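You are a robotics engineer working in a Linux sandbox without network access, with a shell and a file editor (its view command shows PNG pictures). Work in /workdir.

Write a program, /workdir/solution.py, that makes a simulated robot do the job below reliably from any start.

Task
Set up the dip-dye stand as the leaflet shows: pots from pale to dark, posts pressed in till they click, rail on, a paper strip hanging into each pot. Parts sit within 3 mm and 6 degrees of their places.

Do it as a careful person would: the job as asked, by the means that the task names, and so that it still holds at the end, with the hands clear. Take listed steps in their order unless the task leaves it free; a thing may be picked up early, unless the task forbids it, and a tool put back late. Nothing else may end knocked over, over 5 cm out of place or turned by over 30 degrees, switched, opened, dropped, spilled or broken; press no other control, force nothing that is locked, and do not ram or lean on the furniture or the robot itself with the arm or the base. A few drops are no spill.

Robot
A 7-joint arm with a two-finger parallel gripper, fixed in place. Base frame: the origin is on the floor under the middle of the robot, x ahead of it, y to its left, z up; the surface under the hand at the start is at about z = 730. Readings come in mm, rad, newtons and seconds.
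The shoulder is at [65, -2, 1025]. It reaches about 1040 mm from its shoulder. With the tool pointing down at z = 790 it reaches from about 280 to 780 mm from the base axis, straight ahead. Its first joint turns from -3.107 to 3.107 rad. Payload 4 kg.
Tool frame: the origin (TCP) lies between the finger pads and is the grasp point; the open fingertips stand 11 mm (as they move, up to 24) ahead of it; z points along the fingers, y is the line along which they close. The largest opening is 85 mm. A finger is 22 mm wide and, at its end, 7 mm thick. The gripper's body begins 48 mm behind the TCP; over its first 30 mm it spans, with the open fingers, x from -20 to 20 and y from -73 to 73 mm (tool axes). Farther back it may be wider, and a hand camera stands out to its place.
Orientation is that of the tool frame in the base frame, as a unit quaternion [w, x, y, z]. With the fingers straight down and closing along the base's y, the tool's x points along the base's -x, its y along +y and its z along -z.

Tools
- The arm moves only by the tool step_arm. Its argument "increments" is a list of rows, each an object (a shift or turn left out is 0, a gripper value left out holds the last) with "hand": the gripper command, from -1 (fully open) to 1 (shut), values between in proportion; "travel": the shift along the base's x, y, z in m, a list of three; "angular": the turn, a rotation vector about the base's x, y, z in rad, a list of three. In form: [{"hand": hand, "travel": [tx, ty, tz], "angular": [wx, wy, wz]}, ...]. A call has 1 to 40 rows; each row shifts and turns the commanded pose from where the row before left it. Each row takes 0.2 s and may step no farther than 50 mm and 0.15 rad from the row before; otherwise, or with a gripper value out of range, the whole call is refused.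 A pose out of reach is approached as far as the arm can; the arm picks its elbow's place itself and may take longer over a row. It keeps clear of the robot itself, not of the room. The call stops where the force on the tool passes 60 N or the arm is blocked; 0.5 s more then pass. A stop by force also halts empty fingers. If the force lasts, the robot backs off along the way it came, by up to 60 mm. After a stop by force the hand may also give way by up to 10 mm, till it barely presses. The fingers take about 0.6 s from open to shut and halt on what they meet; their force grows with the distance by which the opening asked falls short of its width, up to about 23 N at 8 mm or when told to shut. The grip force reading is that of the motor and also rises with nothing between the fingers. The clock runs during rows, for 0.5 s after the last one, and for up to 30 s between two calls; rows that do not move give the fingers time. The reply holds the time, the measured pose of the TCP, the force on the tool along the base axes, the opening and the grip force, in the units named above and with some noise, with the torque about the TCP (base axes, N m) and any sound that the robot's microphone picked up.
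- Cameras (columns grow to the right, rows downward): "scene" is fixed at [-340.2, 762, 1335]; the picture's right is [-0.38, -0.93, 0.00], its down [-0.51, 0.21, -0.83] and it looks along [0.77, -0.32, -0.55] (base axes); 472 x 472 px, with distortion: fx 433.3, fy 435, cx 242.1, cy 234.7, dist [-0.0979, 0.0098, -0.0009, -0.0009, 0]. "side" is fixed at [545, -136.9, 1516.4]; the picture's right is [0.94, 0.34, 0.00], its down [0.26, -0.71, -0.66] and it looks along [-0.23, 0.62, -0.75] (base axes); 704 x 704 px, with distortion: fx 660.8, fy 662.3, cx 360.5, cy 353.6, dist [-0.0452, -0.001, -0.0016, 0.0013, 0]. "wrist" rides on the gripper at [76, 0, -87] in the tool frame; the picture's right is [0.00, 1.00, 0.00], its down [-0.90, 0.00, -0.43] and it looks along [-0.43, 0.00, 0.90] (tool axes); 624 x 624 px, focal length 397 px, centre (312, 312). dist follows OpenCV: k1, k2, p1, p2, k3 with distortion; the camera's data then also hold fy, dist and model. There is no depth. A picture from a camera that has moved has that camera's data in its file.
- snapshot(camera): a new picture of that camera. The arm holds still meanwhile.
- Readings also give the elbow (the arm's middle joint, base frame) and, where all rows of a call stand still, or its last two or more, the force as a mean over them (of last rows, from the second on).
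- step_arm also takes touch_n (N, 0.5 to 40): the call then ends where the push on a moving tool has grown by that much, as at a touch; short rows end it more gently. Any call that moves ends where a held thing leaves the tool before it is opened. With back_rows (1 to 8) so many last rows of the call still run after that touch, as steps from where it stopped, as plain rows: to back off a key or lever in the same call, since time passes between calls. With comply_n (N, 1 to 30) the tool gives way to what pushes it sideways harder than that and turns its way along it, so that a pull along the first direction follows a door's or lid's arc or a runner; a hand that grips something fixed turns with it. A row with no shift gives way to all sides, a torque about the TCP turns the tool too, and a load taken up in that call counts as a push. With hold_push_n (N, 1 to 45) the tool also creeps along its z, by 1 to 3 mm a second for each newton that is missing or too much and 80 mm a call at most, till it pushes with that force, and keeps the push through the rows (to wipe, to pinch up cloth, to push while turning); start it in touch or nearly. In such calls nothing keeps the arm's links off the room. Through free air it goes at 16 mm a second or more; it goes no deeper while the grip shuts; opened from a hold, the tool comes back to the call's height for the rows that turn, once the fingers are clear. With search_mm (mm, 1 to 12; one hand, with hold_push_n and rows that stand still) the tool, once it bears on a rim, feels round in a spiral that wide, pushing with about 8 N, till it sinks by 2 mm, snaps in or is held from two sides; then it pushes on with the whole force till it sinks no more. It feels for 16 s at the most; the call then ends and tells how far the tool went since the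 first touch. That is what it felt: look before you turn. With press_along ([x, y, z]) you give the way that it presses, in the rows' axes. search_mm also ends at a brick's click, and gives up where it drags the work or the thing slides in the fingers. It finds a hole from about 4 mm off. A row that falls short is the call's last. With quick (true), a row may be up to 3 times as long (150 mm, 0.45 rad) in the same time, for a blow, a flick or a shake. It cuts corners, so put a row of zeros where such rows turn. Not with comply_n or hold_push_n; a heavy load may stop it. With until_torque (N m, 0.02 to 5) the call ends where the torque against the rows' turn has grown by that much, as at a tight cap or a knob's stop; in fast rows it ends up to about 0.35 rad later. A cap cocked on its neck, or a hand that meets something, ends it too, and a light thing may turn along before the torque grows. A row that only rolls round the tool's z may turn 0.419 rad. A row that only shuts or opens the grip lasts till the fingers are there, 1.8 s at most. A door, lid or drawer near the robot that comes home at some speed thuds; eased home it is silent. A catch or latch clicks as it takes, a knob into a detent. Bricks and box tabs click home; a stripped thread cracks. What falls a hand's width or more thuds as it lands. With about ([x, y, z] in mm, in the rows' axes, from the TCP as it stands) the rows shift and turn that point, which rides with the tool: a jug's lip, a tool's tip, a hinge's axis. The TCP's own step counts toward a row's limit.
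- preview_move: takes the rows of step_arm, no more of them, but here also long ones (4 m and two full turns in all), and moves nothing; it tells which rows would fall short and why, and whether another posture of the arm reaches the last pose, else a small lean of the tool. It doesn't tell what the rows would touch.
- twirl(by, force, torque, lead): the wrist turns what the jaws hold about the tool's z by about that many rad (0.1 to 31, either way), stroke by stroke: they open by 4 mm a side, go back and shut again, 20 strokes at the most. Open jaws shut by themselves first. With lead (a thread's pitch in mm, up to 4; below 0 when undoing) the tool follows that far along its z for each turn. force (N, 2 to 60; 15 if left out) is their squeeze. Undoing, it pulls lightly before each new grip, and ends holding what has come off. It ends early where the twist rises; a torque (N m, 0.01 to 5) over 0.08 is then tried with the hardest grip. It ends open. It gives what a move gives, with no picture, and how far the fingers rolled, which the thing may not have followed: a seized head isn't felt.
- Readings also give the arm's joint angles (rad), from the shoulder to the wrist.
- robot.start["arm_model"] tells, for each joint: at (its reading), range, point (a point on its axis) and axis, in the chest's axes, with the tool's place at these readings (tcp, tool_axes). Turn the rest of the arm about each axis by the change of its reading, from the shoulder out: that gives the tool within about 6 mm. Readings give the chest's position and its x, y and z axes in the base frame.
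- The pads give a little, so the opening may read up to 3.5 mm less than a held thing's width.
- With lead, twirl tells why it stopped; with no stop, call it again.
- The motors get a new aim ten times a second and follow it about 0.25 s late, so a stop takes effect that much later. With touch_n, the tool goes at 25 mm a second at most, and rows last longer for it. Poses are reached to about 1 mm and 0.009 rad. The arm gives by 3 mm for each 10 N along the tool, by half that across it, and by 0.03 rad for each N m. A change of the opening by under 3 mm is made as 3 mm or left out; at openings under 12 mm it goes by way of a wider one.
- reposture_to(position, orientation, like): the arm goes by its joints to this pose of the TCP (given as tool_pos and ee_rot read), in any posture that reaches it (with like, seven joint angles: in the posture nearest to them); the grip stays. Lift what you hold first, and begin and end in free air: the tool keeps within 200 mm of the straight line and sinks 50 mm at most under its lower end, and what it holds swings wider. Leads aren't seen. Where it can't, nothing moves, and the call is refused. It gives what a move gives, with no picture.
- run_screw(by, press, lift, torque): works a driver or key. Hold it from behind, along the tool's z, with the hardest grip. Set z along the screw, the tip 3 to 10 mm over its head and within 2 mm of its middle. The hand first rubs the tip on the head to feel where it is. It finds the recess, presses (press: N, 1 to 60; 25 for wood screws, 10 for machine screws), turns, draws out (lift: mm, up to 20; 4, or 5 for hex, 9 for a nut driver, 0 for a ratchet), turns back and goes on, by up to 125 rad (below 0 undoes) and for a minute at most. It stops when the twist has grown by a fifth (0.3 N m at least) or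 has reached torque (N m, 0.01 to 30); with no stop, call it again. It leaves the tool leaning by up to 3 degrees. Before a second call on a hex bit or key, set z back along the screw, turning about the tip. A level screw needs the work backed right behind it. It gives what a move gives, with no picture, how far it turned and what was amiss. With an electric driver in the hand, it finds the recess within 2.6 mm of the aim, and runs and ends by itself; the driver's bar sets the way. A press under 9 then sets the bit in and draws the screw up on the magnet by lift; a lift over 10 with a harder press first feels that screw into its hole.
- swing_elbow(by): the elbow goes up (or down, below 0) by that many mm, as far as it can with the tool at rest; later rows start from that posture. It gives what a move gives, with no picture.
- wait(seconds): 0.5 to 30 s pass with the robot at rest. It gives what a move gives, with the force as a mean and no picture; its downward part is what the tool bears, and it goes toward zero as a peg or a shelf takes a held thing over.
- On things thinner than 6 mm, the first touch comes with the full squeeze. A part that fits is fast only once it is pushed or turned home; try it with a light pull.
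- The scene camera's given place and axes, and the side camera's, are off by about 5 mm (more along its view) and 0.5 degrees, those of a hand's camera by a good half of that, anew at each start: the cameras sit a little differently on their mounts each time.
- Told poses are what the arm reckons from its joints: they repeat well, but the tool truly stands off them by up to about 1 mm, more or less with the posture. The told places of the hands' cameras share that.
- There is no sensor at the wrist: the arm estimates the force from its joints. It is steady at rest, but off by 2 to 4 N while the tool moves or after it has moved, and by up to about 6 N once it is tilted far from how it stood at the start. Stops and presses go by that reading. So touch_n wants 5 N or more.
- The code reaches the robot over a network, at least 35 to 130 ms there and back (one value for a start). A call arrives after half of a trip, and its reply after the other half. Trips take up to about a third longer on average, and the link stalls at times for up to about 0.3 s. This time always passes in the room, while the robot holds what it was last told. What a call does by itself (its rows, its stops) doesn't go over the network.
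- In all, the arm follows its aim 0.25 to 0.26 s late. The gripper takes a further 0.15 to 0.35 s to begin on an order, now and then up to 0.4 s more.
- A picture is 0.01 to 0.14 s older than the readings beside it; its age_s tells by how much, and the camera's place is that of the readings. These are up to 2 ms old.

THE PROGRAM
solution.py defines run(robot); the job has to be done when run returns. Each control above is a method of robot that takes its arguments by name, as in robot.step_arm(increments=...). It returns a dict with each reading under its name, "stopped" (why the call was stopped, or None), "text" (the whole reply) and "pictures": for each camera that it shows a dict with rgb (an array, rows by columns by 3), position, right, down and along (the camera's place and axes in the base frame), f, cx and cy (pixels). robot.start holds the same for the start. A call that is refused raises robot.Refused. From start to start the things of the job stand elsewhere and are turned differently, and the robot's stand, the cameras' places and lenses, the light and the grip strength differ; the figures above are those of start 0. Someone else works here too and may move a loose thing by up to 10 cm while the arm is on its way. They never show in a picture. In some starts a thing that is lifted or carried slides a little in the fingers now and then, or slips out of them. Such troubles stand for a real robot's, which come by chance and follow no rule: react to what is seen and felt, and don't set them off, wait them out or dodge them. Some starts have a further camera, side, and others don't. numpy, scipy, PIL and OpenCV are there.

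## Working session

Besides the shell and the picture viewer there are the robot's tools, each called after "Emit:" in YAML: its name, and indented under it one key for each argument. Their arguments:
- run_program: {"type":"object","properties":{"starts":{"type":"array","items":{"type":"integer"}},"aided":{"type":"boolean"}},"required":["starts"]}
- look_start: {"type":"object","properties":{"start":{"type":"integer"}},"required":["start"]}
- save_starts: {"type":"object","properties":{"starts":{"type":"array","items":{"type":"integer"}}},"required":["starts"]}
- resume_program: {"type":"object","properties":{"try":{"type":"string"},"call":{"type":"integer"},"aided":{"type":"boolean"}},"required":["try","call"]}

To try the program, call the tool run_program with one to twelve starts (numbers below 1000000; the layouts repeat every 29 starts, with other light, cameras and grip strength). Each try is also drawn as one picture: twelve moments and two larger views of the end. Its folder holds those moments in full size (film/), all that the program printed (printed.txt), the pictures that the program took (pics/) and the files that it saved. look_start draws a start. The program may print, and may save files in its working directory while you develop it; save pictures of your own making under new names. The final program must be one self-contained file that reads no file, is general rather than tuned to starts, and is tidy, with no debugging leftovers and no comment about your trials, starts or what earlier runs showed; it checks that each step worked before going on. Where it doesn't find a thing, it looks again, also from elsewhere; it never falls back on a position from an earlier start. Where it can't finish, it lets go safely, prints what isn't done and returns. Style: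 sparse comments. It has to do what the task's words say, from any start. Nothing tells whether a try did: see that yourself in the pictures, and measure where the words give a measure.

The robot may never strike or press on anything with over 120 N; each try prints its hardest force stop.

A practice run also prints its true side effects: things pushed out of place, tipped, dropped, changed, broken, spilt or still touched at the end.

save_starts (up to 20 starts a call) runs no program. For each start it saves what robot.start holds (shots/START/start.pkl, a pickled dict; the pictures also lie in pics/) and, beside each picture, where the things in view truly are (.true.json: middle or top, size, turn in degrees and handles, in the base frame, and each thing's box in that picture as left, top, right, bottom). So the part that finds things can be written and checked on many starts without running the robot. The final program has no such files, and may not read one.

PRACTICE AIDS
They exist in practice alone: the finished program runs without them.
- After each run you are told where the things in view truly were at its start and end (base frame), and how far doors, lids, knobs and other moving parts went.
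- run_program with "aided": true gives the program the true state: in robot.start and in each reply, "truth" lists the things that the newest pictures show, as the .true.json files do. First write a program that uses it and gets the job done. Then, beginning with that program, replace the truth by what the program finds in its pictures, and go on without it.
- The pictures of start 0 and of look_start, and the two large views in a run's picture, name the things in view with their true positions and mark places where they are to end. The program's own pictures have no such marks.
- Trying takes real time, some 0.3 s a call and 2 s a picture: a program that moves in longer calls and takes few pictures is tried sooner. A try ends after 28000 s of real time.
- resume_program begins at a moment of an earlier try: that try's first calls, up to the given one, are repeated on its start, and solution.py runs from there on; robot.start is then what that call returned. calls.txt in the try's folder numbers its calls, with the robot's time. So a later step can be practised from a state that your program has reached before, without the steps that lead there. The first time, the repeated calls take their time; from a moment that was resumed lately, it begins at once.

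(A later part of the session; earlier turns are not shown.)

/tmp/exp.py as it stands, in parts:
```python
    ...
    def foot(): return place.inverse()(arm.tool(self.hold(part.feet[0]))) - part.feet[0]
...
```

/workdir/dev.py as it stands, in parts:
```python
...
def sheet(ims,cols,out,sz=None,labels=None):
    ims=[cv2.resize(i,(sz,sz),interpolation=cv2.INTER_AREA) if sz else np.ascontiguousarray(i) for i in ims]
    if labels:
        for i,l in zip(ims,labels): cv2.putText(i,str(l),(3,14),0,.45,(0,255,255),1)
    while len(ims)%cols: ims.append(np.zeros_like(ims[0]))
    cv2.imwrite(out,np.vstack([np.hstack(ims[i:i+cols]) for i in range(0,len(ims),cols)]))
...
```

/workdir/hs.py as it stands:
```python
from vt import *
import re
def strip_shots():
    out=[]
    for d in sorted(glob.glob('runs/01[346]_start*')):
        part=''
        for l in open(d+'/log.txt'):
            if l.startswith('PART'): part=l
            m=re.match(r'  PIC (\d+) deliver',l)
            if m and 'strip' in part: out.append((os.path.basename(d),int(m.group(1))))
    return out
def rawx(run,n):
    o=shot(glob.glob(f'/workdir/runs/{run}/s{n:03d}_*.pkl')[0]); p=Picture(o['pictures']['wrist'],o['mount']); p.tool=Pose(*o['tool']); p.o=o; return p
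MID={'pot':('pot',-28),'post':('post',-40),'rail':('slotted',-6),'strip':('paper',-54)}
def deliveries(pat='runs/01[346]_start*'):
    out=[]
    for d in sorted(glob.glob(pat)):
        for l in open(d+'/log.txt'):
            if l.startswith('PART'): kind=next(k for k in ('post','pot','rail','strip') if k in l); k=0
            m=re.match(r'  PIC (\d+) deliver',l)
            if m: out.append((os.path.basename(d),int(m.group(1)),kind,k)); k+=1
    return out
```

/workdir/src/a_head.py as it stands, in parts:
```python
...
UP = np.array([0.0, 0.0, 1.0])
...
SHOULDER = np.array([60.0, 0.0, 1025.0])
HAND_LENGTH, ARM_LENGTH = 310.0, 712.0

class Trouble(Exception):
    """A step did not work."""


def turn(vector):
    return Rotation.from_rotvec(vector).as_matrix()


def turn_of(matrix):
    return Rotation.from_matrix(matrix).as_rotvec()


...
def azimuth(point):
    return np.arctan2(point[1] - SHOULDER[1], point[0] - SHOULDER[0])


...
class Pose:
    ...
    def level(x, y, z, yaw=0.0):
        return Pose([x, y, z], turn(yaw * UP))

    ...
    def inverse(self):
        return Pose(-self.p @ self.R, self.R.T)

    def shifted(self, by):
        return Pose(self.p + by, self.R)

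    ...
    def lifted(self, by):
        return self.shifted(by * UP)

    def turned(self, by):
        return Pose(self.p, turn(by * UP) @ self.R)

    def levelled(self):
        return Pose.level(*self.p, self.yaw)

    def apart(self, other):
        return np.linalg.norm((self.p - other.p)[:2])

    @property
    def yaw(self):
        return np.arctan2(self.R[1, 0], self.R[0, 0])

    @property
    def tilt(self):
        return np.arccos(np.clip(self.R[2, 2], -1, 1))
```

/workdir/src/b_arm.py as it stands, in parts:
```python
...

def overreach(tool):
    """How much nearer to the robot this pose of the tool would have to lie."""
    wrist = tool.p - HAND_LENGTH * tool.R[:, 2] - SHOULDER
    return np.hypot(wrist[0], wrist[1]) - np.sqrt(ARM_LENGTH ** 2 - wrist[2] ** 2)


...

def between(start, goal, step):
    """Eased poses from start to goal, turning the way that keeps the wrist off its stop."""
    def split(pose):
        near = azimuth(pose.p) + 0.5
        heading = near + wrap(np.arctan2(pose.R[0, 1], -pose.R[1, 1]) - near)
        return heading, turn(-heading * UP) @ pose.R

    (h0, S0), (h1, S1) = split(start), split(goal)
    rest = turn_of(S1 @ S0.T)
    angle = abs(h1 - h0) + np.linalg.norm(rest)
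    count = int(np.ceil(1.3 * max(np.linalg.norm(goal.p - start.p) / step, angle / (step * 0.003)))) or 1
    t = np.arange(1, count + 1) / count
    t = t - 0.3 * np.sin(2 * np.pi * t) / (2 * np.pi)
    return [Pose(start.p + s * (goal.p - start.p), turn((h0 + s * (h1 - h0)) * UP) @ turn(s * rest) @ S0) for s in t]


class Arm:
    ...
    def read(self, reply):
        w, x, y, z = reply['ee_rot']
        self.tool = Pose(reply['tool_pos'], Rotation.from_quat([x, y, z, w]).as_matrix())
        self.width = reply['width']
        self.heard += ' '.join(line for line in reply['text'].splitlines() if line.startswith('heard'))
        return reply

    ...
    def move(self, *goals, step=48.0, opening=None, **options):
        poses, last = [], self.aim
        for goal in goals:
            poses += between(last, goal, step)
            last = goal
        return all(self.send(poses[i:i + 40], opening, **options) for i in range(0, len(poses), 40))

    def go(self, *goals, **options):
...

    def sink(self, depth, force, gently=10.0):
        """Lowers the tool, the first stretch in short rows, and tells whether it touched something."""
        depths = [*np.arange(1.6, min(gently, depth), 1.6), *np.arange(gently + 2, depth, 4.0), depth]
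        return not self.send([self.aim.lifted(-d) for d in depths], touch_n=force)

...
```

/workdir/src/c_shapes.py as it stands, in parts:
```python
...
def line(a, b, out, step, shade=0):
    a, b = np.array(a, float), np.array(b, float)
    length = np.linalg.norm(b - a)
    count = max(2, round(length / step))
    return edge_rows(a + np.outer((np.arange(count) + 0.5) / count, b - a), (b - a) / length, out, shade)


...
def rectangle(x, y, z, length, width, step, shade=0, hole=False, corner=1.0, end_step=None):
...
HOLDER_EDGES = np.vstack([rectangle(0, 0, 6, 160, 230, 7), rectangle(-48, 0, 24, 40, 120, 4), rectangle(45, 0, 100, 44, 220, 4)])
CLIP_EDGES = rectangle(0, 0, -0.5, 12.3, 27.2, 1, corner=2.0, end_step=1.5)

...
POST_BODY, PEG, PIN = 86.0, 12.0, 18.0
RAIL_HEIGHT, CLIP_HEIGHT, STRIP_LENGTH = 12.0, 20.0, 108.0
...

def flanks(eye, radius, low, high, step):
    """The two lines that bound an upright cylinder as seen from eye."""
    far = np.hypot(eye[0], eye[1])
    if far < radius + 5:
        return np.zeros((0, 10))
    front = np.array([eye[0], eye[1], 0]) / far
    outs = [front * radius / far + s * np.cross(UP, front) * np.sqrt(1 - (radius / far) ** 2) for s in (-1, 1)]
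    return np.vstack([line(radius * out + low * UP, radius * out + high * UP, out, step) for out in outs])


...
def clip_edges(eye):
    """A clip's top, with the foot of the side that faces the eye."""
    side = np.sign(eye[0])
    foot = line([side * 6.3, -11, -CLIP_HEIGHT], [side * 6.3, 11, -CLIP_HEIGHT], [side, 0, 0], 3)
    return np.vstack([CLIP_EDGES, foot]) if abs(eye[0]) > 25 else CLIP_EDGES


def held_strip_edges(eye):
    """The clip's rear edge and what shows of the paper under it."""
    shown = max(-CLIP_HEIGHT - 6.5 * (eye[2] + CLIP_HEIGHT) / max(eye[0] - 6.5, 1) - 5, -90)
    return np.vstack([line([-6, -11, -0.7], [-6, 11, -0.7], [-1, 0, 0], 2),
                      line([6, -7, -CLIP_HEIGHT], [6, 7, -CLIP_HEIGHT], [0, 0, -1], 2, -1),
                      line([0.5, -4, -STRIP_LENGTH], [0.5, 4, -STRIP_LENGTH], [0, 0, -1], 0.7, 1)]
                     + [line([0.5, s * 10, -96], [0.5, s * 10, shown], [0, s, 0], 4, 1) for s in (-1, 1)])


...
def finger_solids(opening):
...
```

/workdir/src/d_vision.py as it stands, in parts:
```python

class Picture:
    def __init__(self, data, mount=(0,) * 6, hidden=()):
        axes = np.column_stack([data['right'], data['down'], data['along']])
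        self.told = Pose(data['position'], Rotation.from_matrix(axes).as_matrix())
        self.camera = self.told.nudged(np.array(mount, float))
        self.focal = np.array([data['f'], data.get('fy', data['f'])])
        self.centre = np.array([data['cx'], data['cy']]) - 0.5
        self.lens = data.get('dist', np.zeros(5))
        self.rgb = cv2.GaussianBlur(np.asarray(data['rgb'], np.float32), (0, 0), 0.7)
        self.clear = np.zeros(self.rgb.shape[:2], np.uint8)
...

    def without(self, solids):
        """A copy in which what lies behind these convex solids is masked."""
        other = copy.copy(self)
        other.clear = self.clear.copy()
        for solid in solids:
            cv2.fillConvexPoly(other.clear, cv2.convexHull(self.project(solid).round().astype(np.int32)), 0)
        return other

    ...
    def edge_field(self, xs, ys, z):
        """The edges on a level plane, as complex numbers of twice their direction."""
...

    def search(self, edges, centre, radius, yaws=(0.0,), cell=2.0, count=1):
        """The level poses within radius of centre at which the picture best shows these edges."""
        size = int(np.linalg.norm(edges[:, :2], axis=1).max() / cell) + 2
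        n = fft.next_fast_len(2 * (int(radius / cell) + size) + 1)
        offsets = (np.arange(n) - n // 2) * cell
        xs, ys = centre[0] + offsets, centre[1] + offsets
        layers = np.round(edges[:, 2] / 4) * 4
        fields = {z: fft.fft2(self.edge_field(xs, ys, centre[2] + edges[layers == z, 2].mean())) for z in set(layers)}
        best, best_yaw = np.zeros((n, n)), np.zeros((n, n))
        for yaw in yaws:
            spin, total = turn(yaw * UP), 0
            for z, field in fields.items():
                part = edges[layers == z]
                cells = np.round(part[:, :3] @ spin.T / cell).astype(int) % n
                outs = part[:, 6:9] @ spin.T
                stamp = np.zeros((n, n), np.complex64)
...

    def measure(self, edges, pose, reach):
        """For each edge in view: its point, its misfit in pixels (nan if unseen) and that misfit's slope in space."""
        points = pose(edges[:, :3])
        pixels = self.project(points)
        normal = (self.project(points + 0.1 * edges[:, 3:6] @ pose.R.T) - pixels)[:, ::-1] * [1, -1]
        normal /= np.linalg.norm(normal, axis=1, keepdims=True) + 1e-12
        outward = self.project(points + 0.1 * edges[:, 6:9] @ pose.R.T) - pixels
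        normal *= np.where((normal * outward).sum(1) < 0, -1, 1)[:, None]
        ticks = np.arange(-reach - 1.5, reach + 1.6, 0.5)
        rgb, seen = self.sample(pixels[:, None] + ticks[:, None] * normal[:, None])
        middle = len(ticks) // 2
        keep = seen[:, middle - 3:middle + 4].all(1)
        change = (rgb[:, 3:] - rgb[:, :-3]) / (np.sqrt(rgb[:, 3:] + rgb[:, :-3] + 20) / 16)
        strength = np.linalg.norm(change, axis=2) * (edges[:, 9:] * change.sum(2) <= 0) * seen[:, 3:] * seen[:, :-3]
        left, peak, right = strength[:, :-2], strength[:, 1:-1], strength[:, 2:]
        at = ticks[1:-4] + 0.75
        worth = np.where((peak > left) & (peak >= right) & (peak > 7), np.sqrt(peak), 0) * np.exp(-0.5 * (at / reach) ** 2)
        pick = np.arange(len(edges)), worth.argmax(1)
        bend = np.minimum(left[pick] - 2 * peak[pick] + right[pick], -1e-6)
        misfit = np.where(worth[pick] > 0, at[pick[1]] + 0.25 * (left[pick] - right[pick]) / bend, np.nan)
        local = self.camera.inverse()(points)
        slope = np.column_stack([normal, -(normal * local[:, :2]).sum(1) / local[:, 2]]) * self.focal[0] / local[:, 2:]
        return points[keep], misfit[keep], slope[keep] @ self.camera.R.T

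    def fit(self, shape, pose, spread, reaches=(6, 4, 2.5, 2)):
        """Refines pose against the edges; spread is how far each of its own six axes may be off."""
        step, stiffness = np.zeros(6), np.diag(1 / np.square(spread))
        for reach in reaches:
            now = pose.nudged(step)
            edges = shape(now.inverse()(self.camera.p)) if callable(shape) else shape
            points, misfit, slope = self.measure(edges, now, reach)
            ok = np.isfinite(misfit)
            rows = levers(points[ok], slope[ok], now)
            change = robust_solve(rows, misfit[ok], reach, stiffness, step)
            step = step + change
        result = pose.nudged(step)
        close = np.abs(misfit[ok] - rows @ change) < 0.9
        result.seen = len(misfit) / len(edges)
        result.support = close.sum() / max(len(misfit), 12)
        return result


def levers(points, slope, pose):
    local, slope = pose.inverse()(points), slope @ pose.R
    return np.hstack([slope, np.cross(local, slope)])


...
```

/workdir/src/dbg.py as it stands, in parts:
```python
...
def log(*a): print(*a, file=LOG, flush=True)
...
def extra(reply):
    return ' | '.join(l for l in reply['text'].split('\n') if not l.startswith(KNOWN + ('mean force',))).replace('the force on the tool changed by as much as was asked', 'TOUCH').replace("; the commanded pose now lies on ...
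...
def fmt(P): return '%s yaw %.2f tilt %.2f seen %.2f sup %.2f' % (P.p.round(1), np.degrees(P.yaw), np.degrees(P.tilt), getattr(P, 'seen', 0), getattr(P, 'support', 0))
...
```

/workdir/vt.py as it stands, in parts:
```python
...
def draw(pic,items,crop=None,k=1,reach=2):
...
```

View /workdir/pics/a.png

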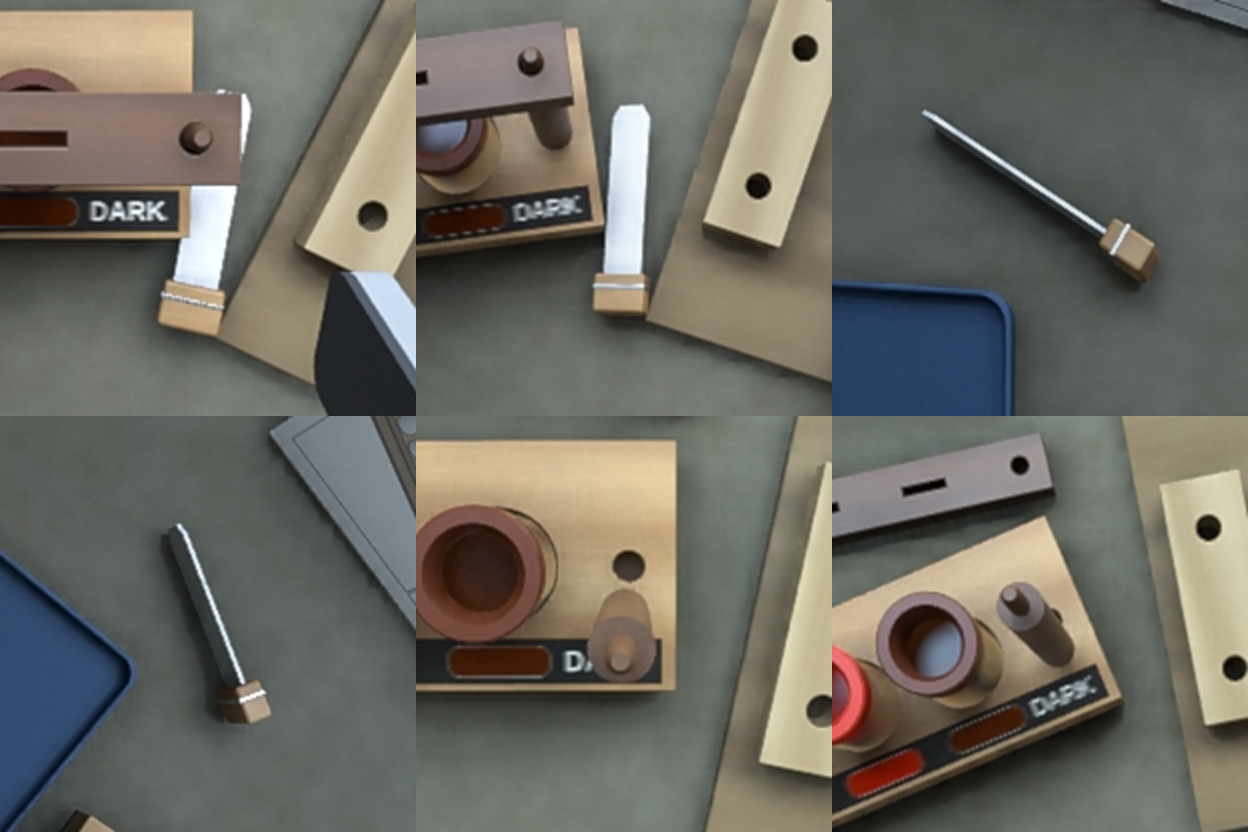

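```bash
cd /workdir && cp -r src src_v1 && python - <<'E'
def sub(p,a,b,n=1):
    s=open(p).read(); assert s.count(a)>=1,(p,a); open(p,'w').write(s.replace(a,b) if n==0 else s.replace(a,b,n))
p='src/a_head.py'
sub(p,'''class Trouble(Exception):
    """A step did not work."""
''','''class Trouble(Exception):
    """A step did not work."""


class BaseMoved(Trouble):
    pass


class Missing(Trouble):
    pass
''')
sub(p,'''        return Pose(self.p, turn(by * UP) @ self.R)

    def levelled(self):
        return Pose.level(*self.p, self.yaw)
''','''        return Pose(self.p, self.R @ turn(by * UP))

    def unrolled(self):
        return Pose(self.p, turn(self.yaw * UP) @ turn([0, -np.arcsin(self.R[2, 0]), 0]))
''')
p='src/b_arm.py'
s=open(p).read()
a=s.index('def overreach'); b=s.index('def between')
s=s[:a]+'''def strain(tool, margin=12):
    """How much nearer to the robot (below 0: farther from it) this pose of the tool would have to lie."""
    wrist = tool.p - HAND_LENGTH * tool.R[:, 2] - SHOULDER
    out = np.hypot(wrist[0], wrist[1])
    nearest = np.interp(wrist[2], [-200, 100, 300, 420], [210, 260, 360, 380])
    return out - np.clip(out, nearest + margin, np.sqrt(ARM_LENGTH ** 2 - wrist[2] ** 2) - margin)


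def within_reach(tool):
    way = turn(azimuth(tool.p - HAND_LENGTH * tool.R[:, 2]) * UP)[:, 0]
    return tool.shifted(-max(strain(tool, 0), 0) * way)


'''+s[b:]
open(p,'w').write(s)
sub(p,"near = azimuth(pose.p) + 0.5","near = azimuth(pose.p)")
sub(p,"        self.width = reply['width']\n","        self.width, self.joints = reply['width'], reply['joint angles']\n")
sub(p,'''    def sink(self''','''    def approach(self, goal, step, spare=0.0):
        """Goes to goal by feel; a touch in the last spare millimetres is accepted."""
        if not self.move(goal, step=step, touch_n=8):
            if np.linalg.norm(self.tool.p - goal.p) > spare:
                raise Trouble('something is in the way')
            self.move(self.aim.lifted(2))

    def straighten(self):
        """Brings the elbow back up when it has drifted to one side."""
        if self.joints[1] < 0 or abs(self.joints[2]) > 1.6:
            start = self.robot.start
            self.go(within_reach(self.aim.lifted(max(start['tool_pos'][2] - self.aim.p[2], 0))))
            self.read(self.robot.reposture_to(position=start['tool_pos'], orientation=start['ee_rot'], like=start['joint angles']))
            self.aim = self.tool
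            log('  reposture', self.tool.p, np.round(self.joints, 1))  #DBG
        elif abs(self.joints[2]) > 0.7:
            reply = self.read(self.robot.swing_elbow(by=200))
            log('  swing', (self.tool.p - self.aim.p).round(1), np.round(self.joints, 1), reply['clock'], extra(reply))  #DBG

    def sink(self''')
sub(p,"            reply = self.read(self.robot.swing_elbow(by=200))\n","            reply = self.read(self.robot.swing_elbow(by=200))  #RPL\n")

p='src/c_shapes.py'
sub(p,"CLIP_EDGES = rectangle(0, 0, -0.5, 12.3, 27.2, 1,","CLIP_EDGES = rectangle(0, 0, -0.5, 12.2, 27.0, 1,")
sub(p,"foot = line([side * 6.3, -11, -CLIP_HEIGHT], [side * 6.3, 11, -CLIP_HEIGHT]","foot = line([side * 5.7, -11, -CLIP_HEIGHT], [side * 5.7, 11, -CLIP_HEIGHT]")
sub(p,"line([6, -7, -CLIP_HEIGHT], [6, 7, -CLIP_HEIGHT]","line([5.7, -7, -CLIP_HEIGHT], [5.7, 7, -CLIP_HEIGHT]")
sub(p,"line([0.5, -4, -STRIP_LENGTH], [0.5, 4, -STRIP_LENGTH]","line([0.9, -4, -STRIP_LENGTH], [0.9, 4, -STRIP_LENGTH]")
sub(p,'''def flanks(''','''def outline(z, corners, step, shade=0):
    """A shape that is the same on both sides of the x axis, from the corners (x, y) of one side in rising x."""
    edges = []
    for (x0, y0), (x1, y1) in zip(corners, corners[1:]):
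        out = np.array([y0 - y1, x1 - x0, 0]) / np.hypot(x1 - x0, y1 - y0)
        edges += [line([x0, s * y0, z], [x1, s * y1, z], out * [1, s, 1], step, shade) for s in (-1, 1)]
    return np.vstack(edges)


# A lying part keeps its origin, with x towards its foot.
FOOT_FIRST = Pose([0, 0, 0], turn([0, -np.pi / 2, 0]))
LYING_POST_EDGES = np.vstack([outline(0, [(0, 4.5), (0, 8.5)], 1), outline(0, [(1, 9), (85, 9)], 3), outline(0, [(86, 9), (86, 6.5)], 1),
                              outline(0, [(-PIN, 0), (-PIN, 2.2), (-13, 4), (-1, 4)], 1.5),
                              outline(0, [(87, 6), (95, 6), (98, 4), (98, 0)], 1.5)])
FLAT_STRIP_EDGES = np.vstack([outline(4, [(0, 0), (0, 12), (1.5, 13.5), (19, 13.5)], 2),
                              outline(1, [(23, 10), (98, 10), (108, 5), (108, 0)], 3, 1), outline(6, [(20, 8), (20, 0)], 2, -1)])
EDGEWISE_STRIP_EDGES = np.vstack([rectangle(10, 0, 13, 20, 12, 1.5), outline(10, [(24, 1.5), (98, 1.5)], 3, 1)])


def flanks(''')

p='src/d_vision.py'
s=open(p).read()
a=s.index('    def search(self'); b=s.index('    def measure(self'); c=s.index('    def fit(self'); d=s.index('def levers')
search,measure,fit=s[a:b],s[b:c],s[c:d]
search=search.replace("fields = {z: fft.fft2(self.edge_field(xs, ys, centre[2] + edges[layers == z, 2].mean())) for z in set(layers)}",
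"""fields = {z: fft.fft2(np.mean([picture.edge_field(xs, ys, centre[2] + edges[layers == z, 2].mean())
                                       for picture in self.pictures], axis=0)) for z in set(layers)}""")
fit=fit.replace("""            edges = shape(now.inverse()(self.camera.p)) if callable(shape) else shape
            points, misfit, slope = self.measure(edges, now, reach)
""","""            edges = [shape(now.inverse()(picture.camera.p)) if callable(shape) else shape for picture in self.pictures]
            measured = [picture.measure(own, now, reach) for picture, own in zip(self.pictures, edges)]
            points, misfit, slope = map(np.concatenate, zip(*measured))
""").replace("len(misfit) / len(edges)","len(misfit) / sum(map(len, edges))")
head=s[:a].replace("class Picture:\n",'''class Views:
    """Pictures of one scene, searched and fitted together."""

    def __init__(self, pictures):
        self.pictures = pictures

'''+search+fit+"class Picture(Views):\n").replace("    def without(self",'''    @property
    def pictures(self):
        return [self]

    def without(self''')
open(p,'w').write(head+measure+'\n'+s[d:])
E
sed -i 's/  #RPL$//; s/^            reply = self.read(self.robot.swing_elbow(by=200))$/            self.read(self.robot.swing_elbow(by=200))/; s/np.round(self.joints, 1), reply\[.clock.\], extra(reply))  #DBG/np.round(self.joints, 1))  #DBG/' src/b_arm.py; sed -n '/def straighten/,/def sink/p' src/b_arm.py
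python - <<'E'
from hs import *
# model check on the lying strips already pictured
for run,ns,pt,E,z in [('014_start10',[77,79,85],[352,322,737],FLAT_STRIP_EDGES,736),('014_start9',[51,55,59],[335,663,740],EDGEWISE_STRIP_EDGES,743)]:
    ps=[rawx(run,n) for n in ns]; ps=[p.without([p.tool(s) for s in finger_solids(85)]) for p in ps]
    V=Views(ps); t=time.time()
    f=V.search(E,[pt[0]+30,pt[1]-40,z],200,np.radians(np.arange(0,360,4)),count=3); print(time.time()-t)
    fits=[V.fit(E,g,np.r_[3,3,5,np.radians([2,10,3])]) for s,g in f]
    for (s,g),F in zip(f,fits): print(round(s,2),fmt(F),F([54,0,0]))
    ims=globals().setdefault('ims',[]); ims+=[draw(p,[(E,fits[0])],(fits[0]([54,0,0]),160),2.6) for p in ps]
sheet(ims,3,'pics/a.png')
E
```

```text
    def straighten(self):
        """Brings the elbow back up when it has drifted to one side."""
        if self.joints[1] < 0 or abs(self.joints[2]) > 1.6:
            start = self.robot.start
            self.go(within_reach(self.aim.lifted(max(start['tool_pos'][2] - self.aim.p[2], 0))))
            self.read(self.robot.reposture_to(position=start['tool_pos'], orientation=start['ee_rot'], like=start['joint angles']))
            self.aim = self.tool
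            log('  reposture', self.tool.p, np.round(self.joints, 1))  #DBG
        elif abs(self.joints[2]) > 0.7:
            self.read(self.robot.swing_elbow(by=200))
            log('  swing', (self.tool.p - self.aim.p).round(1), np.round(self.joints, 1))  #DBG

    def sink(self, depth, force, gently=10.0):
2.8113889694213867
0.59 [313.7 284.2 738.7] yaw 44.39 tilt 2.61 seen 0.84 sup 0.71 [352.3  321.94 736.52]
0.45 [260.4 385.7 734.9] yaw 144.69 tilt 2.49 seen 1.00 sup 0.32 [216.41 416.85 737.23]
0.44 [344.9 299.6 733.7] yaw 144.67 tilt 4.28 seen 0.96 sup 0.21 [300.93 330.75 729.65]
1.920255422592163
0.79 [350.  610.3 743. ] yaw 106.56 tilt 3.00 seen 1.00 sup 0.94 [334.63 662.03 740.22]
0.66 [296.9 639.6 741.9] yaw 133.88 tilt 8.82 seen 1.00 sup 0.65 [259.94 678.05 733.61]
0.63 [527.6 512.1 741.8] yaw 119.95 tilt 7.67 seen 1.00 sup 0.34 [500.87 558.49 734.57]
```

View /workdir/pics/a.png

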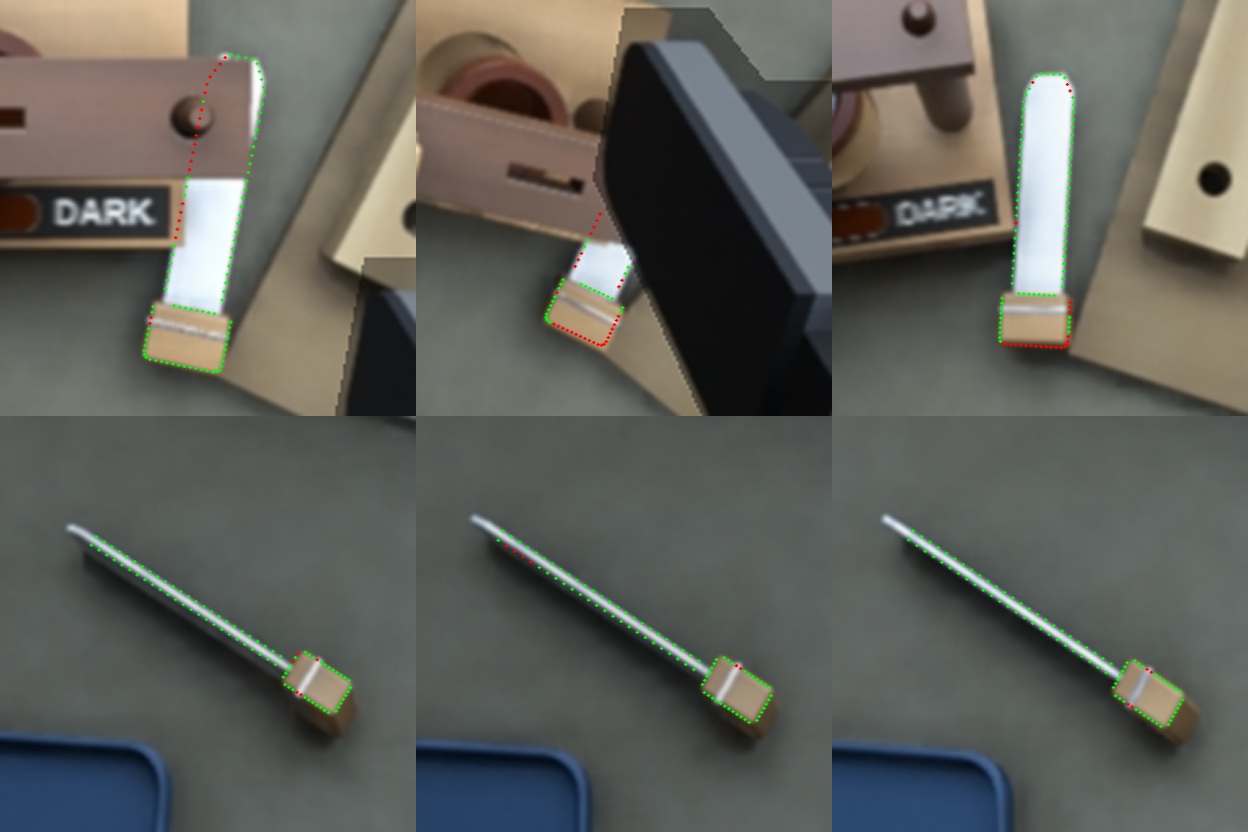

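```bash
cd /workdir; wc -l src/*; cat build.sh; cat src/a_head.py src/dbg.py src/b_arm.py
```

```text
   99 src/a_head.py
  121 src/b_arm.py
  143 src/c_shapes.py
  184 src/d_vision.py
   32 src/dbg.py
  131 src/e_parts.py
  276 src/f_job.py
   89 src/mech.py
 1075 total
#!/bin/bash
cd /workdir/src
if [ "$1" = final ]; then cat [a-f]_*.py | grep -v '#DBG$' > ../solution.py; else cat a_head.py dbg.py [b-f]_*.py > ../solution.py; fi
cd /tmp && python -c "import ast;ast.parse(open('/workdir/solution.py').read())" && wc -l /workdir/solution.py
"""Sets up the dip-dye stand: pots, posts, rail and strips, in the leaflet's order."""
import copy

import cv2
import numpy as np
from scipy import fft
from scipy.optimize import linear_sum_assignment
from scipy.spatial.transform import Rotation

UP = np.array([0.0, 0.0, 1.0])
TABLE = 730.0
BASE_TOP = TABLE + 26
PITCH = 56.0
POST_X = 162.0
CAMERA_AT = np.array([76.0, 0.0, -87.0])
CAMERA_AXIS = np.array([-0.43, 0.0, 0.903])
SHOULDER = np.array([60.0, 0.0, 1025.0])
HAND_LENGTH, ARM_LENGTH = 310.0, 712.0


class Trouble(Exception):
    """A step did not work."""


class BaseMoved(Trouble):
    pass


class Missing(Trouble):
    pass


def turn(vector):
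    return Rotation.from_rotvec(vector).as_matrix()


def turn_of(matrix):
    return Rotation.from_matrix(matrix).as_rotvec()


def wrap(angle, period=2 * np.pi):
    return (angle + period / 2) % period - period / 2


def azimuth(point):
    return np.arctan2(point[1] - SHOULDER[1], point[0] - SHOULDER[0])


def attitude(heading, lean):
    """Tool axes with the camera towards heading and the fingers leaning that way."""
    c, s = np.cos(lean), np.sin(lean)
    return turn(heading * UP) @ np.array([[c, 0, s], [0, -1, 0], [s, 0, -c]])


class Pose:
    def __init__(self, p, R=None):
        self.p = np.array(p, float)
        self.R = np.eye(3) if R is None else R

    @staticmethod
    def level(x, y, z, yaw=0.0):
        return Pose([x, y, z], turn(yaw * UP))

    def __call__(self, points):
        return np.asarray(points, float) @ self.R.T + self.p

    def __matmul__(self, other):
        return Pose(self(other.p), self.R @ other.R)

    def inverse(self):
        return Pose(-self.p @ self.R, self.R.T)

    def shifted(self, by):
        return Pose(self.p + by, self.R)

    def nudged(self, step):
        """Shifted by step[:3] and turned by step[3:], both in its own axes."""
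        return Pose(self(step[:3]), self.R @ turn(step[3:6]))

    def lifted(self, by):
        return self.shifted(by * UP)

    def turned(self, by):
        return Pose(self.p, self.R @ turn(by * UP))

    def unrolled(self):
        return Pose(self.p, turn(self.yaw * UP) @ turn([0, -np.arcsin(self.R[2, 0]), 0]))

    def apart(self, other):
        return np.linalg.norm((self.p - other.p)[:2])

    @property
    def yaw(self):
        return np.arctan2(self.R[1, 0], self.R[0, 0])

    @property
    def tilt(self):
        return np.arccos(np.clip(self.R[2, 2], -1, 1))


import pickle, time, inspect
LOG = open('log.txt', 'w')
np.set_printoptions(suppress=True, linewidth=200, precision=2)
def log(*a): print(*a, file=LOG, flush=True)
KNOWN = ('clock', 'tool_pos', 'ee_rot', 'ft_force', 'wrist_torque', 'width', 'finger_force', 'joint angles', 'elbow', 'chest', 'joints allow')
def extra(reply):
    return ' | '.join(l for l in reply['text'].split('\n') if not l.startswith(KNOWN + ('mean force',))).replace('the force on the tool changed by as much as was asked', 'TOUCH').replace("; the commanded pose now lies on the row's line, as far along as the tool got", '')
COUNT = [0]
TRUTH = [[]]
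SEEN = {}
def keep(name, reply, **more):
    COUNT[0] += 1
    r = {k: v for k, v in reply.items() if k != 'pictures'}
    r['pictures'] = {k: {a: (cv2.imencode('.png', b, [cv2.IMWRITE_PNG_COMPRESSION, 1])[1] if a == 'rgb' else b) for a, b in v.items()} for k, v in reply['pictures'].items()}
    r.update(more)
    pickle.dump(r, open('s%03d_%s.pkl' % (COUNT[0], name), 'wb'))
    TRUTH[0] = [t for t in reply.get('truth', []) if 'yaw' in t]
    log('  PIC', COUNT[0], name)
    for t in TRUTH[0]:
        old = SEEN.setdefault(t['name'], [])
        if not any(np.linalg.norm(np.subtract(t['centre'], c)) < 4 for c in old):
            if len(old) >= {'paper strip': 5, 'rail post': 2}.get(t['name'], 1): log('   NEWPLACE', t['name'], t['centre'], t['yaw'], t['tilt'], 'was', old[-1])
            old.append(t['centre'])
def fmt(P): return '%s yaw %.2f tilt %.2f seen %.2f sup %.2f' % (P.p.round(1), np.degrees(P.yaw), np.degrees(P.tilt), getattr(P, 'seen', 0), getattr(P, 'support', 0))
def true_of(P, what):
    if not isinstance(what, str): what = {'Pot': 'pot', 'Post': 'post', 'Rail': 'slotted', 'Strip': 'paper'}[type(what).__name__]
    ts = [t for t in TRUTH[0] if what in t['name']]
    if not ts: return ''
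    t = min(ts, key=lambda t: np.hypot(*(P.p[:2] - t['centre'][:2])))
    return 'TRUE %s %s yaw %s tilt %s' % (t['name'].split()[0], t['centre'], t['yaw'], t['tilt'])
SKIP, SKIP_BASE = 0, (246, 508, 756, -0.86)


def hand_for(opening):
    return float(np.clip(1 - opening / 42.5, -1, 1))


def strain(tool, margin=12):
    """How much nearer to the robot (below 0: farther from it) this pose of the tool would have to lie."""
    wrist = tool.p - HAND_LENGTH * tool.R[:, 2] - SHOULDER
    out = np.hypot(wrist[0], wrist[1])
    nearest = np.interp(wrist[2], [-200, 100, 300, 420], [210, 260, 360, 380])
    return out - np.clip(out, nearest + margin, np.sqrt(ARM_LENGTH ** 2 - wrist[2] ** 2) - margin)


def within_reach(tool):
    way = turn(azimuth(tool.p - HAND_LENGTH * tool.R[:, 2]) * UP)[:, 0]
    return tool.shifted(-max(strain(tool, 0), 0) * way)


def between(start, goal, step):
    """Eased poses from start to goal, turning the way that keeps the wrist off its stop."""
    def split(pose):
        near = azimuth(pose.p)
        heading = near + wrap(np.arctan2(pose.R[0, 1], -pose.R[1, 1]) - near)
        return heading, turn(-heading * UP) @ pose.R

    (h0, S0), (h1, S1) = split(start), split(goal)
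    rest = turn_of(S1 @ S0.T)
    angle = abs(h1 - h0) + np.linalg.norm(rest)
    count = int(np.ceil(1.3 * max(np.linalg.norm(goal.p - start.p) / step, angle / (step * 0.003)))) or 1
    t = np.arange(1, count + 1) / count
    t = t - 0.3 * np.sin(2 * np.pi * t) / (2 * np.pi)
    return [Pose(start.p + s * (goal.p - start.p), turn((h0 + s * (h1 - h0)) * UP) @ turn(s * rest) @ S0) for s in t]


class Arm:
    def __init__(self, robot):
        self.robot = robot
        self.heard = ''
        self.read(robot.start)
        self.aim = self.tool

    def read(self, reply):
        w, x, y, z = reply['ee_rot']
        self.tool = Pose(reply['tool_pos'], Rotation.from_quat([x, y, z, w]).as_matrix())
        self.width, self.joints = reply['width'], reply['joint angles']
        self.heard += ' '.join(line for line in reply['text'].splitlines() if line.startswith('heard'))
        return reply

    def send(self, poses, opening=None, **options):
        """Runs one call and tells whether it ran to its end."""
        rows, last = [], self.aim
        for pose in poses:
            rows.append({'travel': ((pose.p - last.p) / 1000).tolist(), 'angular': turn_of(pose.R @ last.R.T).tolist()})
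            if opening is not None:
                rows[-1]['hand'] = hand_for(opening)
            last = pose
        reply = self.read(self.robot.step_arm(increments=rows, **options))
        astray = np.linalg.norm(self.tool.p - last.p) > 2.5 or np.linalg.norm(turn_of(self.tool.R @ last.R.T)) > 0.012
        self.aim = self.tool if reply['stopped'] or (astray and 'touch_n' not in options) else last
        log('  send', len(rows), options, opening, 'to', last.p.round(1), 'err', (self.tool.p - last.p).round(1), np.degrees(turn_of(self.tool.R @ last.R.T)).round(2), 'F', reply['ft_force'], 'w', self.width, 'q', np.round(reply['joint angles'], 1), 't', reply['clock'], extra(reply))  #DBG
        return not reply['stopped']

    def move(self, *goals, step=48.0, opening=None, **options):
        poses, last = [], self.aim
        for goal in goals:
            poses += between(last, goal, step)
            last = goal
        return all(self.send(poses[i:i + 40], opening, **options) for i in range(0, len(poses), 40))

    def go(self, *goals, **options):
        for way in (goals, goals[-1:]):
            if not self.move(*way, **options):
                raise Trouble('the arm was stopped on its way')
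            if np.linalg.norm(self.tool.p - goals[-1].p) < 3:
                return
        if np.linalg.norm(self.tool.p - goals[-1].p) > 10:
            raise Trouble('the arm fell short')

    def travel(self, goal, level, **options):
        """Up to level, across, and down to goal."""
        ends = [end.lifted(level - end.p[2]) for end in (self.aim, goal) if end.p[2] < level - 2]
        self.go(*[within_reach(pose) for pose in ends + [goal]], **options)

    def approach(self, goal, step, spare=0.0):
        """Goes to goal by feel; a touch in the last spare millimetres is accepted."""
        if not self.move(goal, step=step, touch_n=8):
            if np.linalg.norm(self.tool.p - goal.p) > spare:
                raise Trouble('something is in the way')
            self.move(self.aim.lifted(2))

    def straighten(self):
        """Brings the elbow back up when it has drifted to one side."""
        if self.joints[1] < 0 or abs(self.joints[2]) > 1.6:
            start = self.robot.start
            self.go(within_reach(self.aim.lifted(max(start['tool_pos'][2] - self.aim.p[2], 0))))
            self.read(self.robot.reposture_to(position=start['tool_pos'], orientation=start['ee_rot'], like=start['joint angles']))
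            self.aim = self.tool
            log('  reposture', self.tool.p, np.round(self.joints, 1))  #DBG
        elif abs(self.joints[2]) > 0.7:
            self.read(self.robot.swing_elbow(by=200))
            log('  swing', (self.tool.p - self.aim.p).round(1), np.round(self.joints, 1))  #DBG

    def sink(self, depth, force, gently=10.0):
        """Lowers the tool, the first stretch in short rows, and tells whether it touched something."""
        depths = [*np.arange(1.6, min(gently, depth), 1.6), *np.arange(gently + 2, depth, 4.0), depth]
        return not self.send([self.aim.lifted(-d) for d in depths], touch_n=force)

    def grope(self):
        """Feels round for the hole on whose rim the held part bears."""
        self.send([self.aim] * 3, hold_push_n=10, search_mm=2.5, press_along=[0, 0, -1])

    def steer(self, goal, point):
        """One step that brings a point of the tool to its height at goal, and most of the way over to it."""
        miss = (goal(point) - self.tool(point)) * [0.7, 0.7, 1]
        R = turn(0.6 * turn_of(goal.R @ self.tool.R.T)) @ self.aim.R
        self.send([Pose(self.aim(point) + miss - R @ point, R)])

    def fingers(self, opening):
        reply = self.read(self.robot.step_arm(increments=[{'hand': hand_for(opening)}]))
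        log('  fingers', opening, 'w', self.width, reply['finger_force'], 'F', reply['ft_force'], self.tool.p, extra(reply))  #DBG
```

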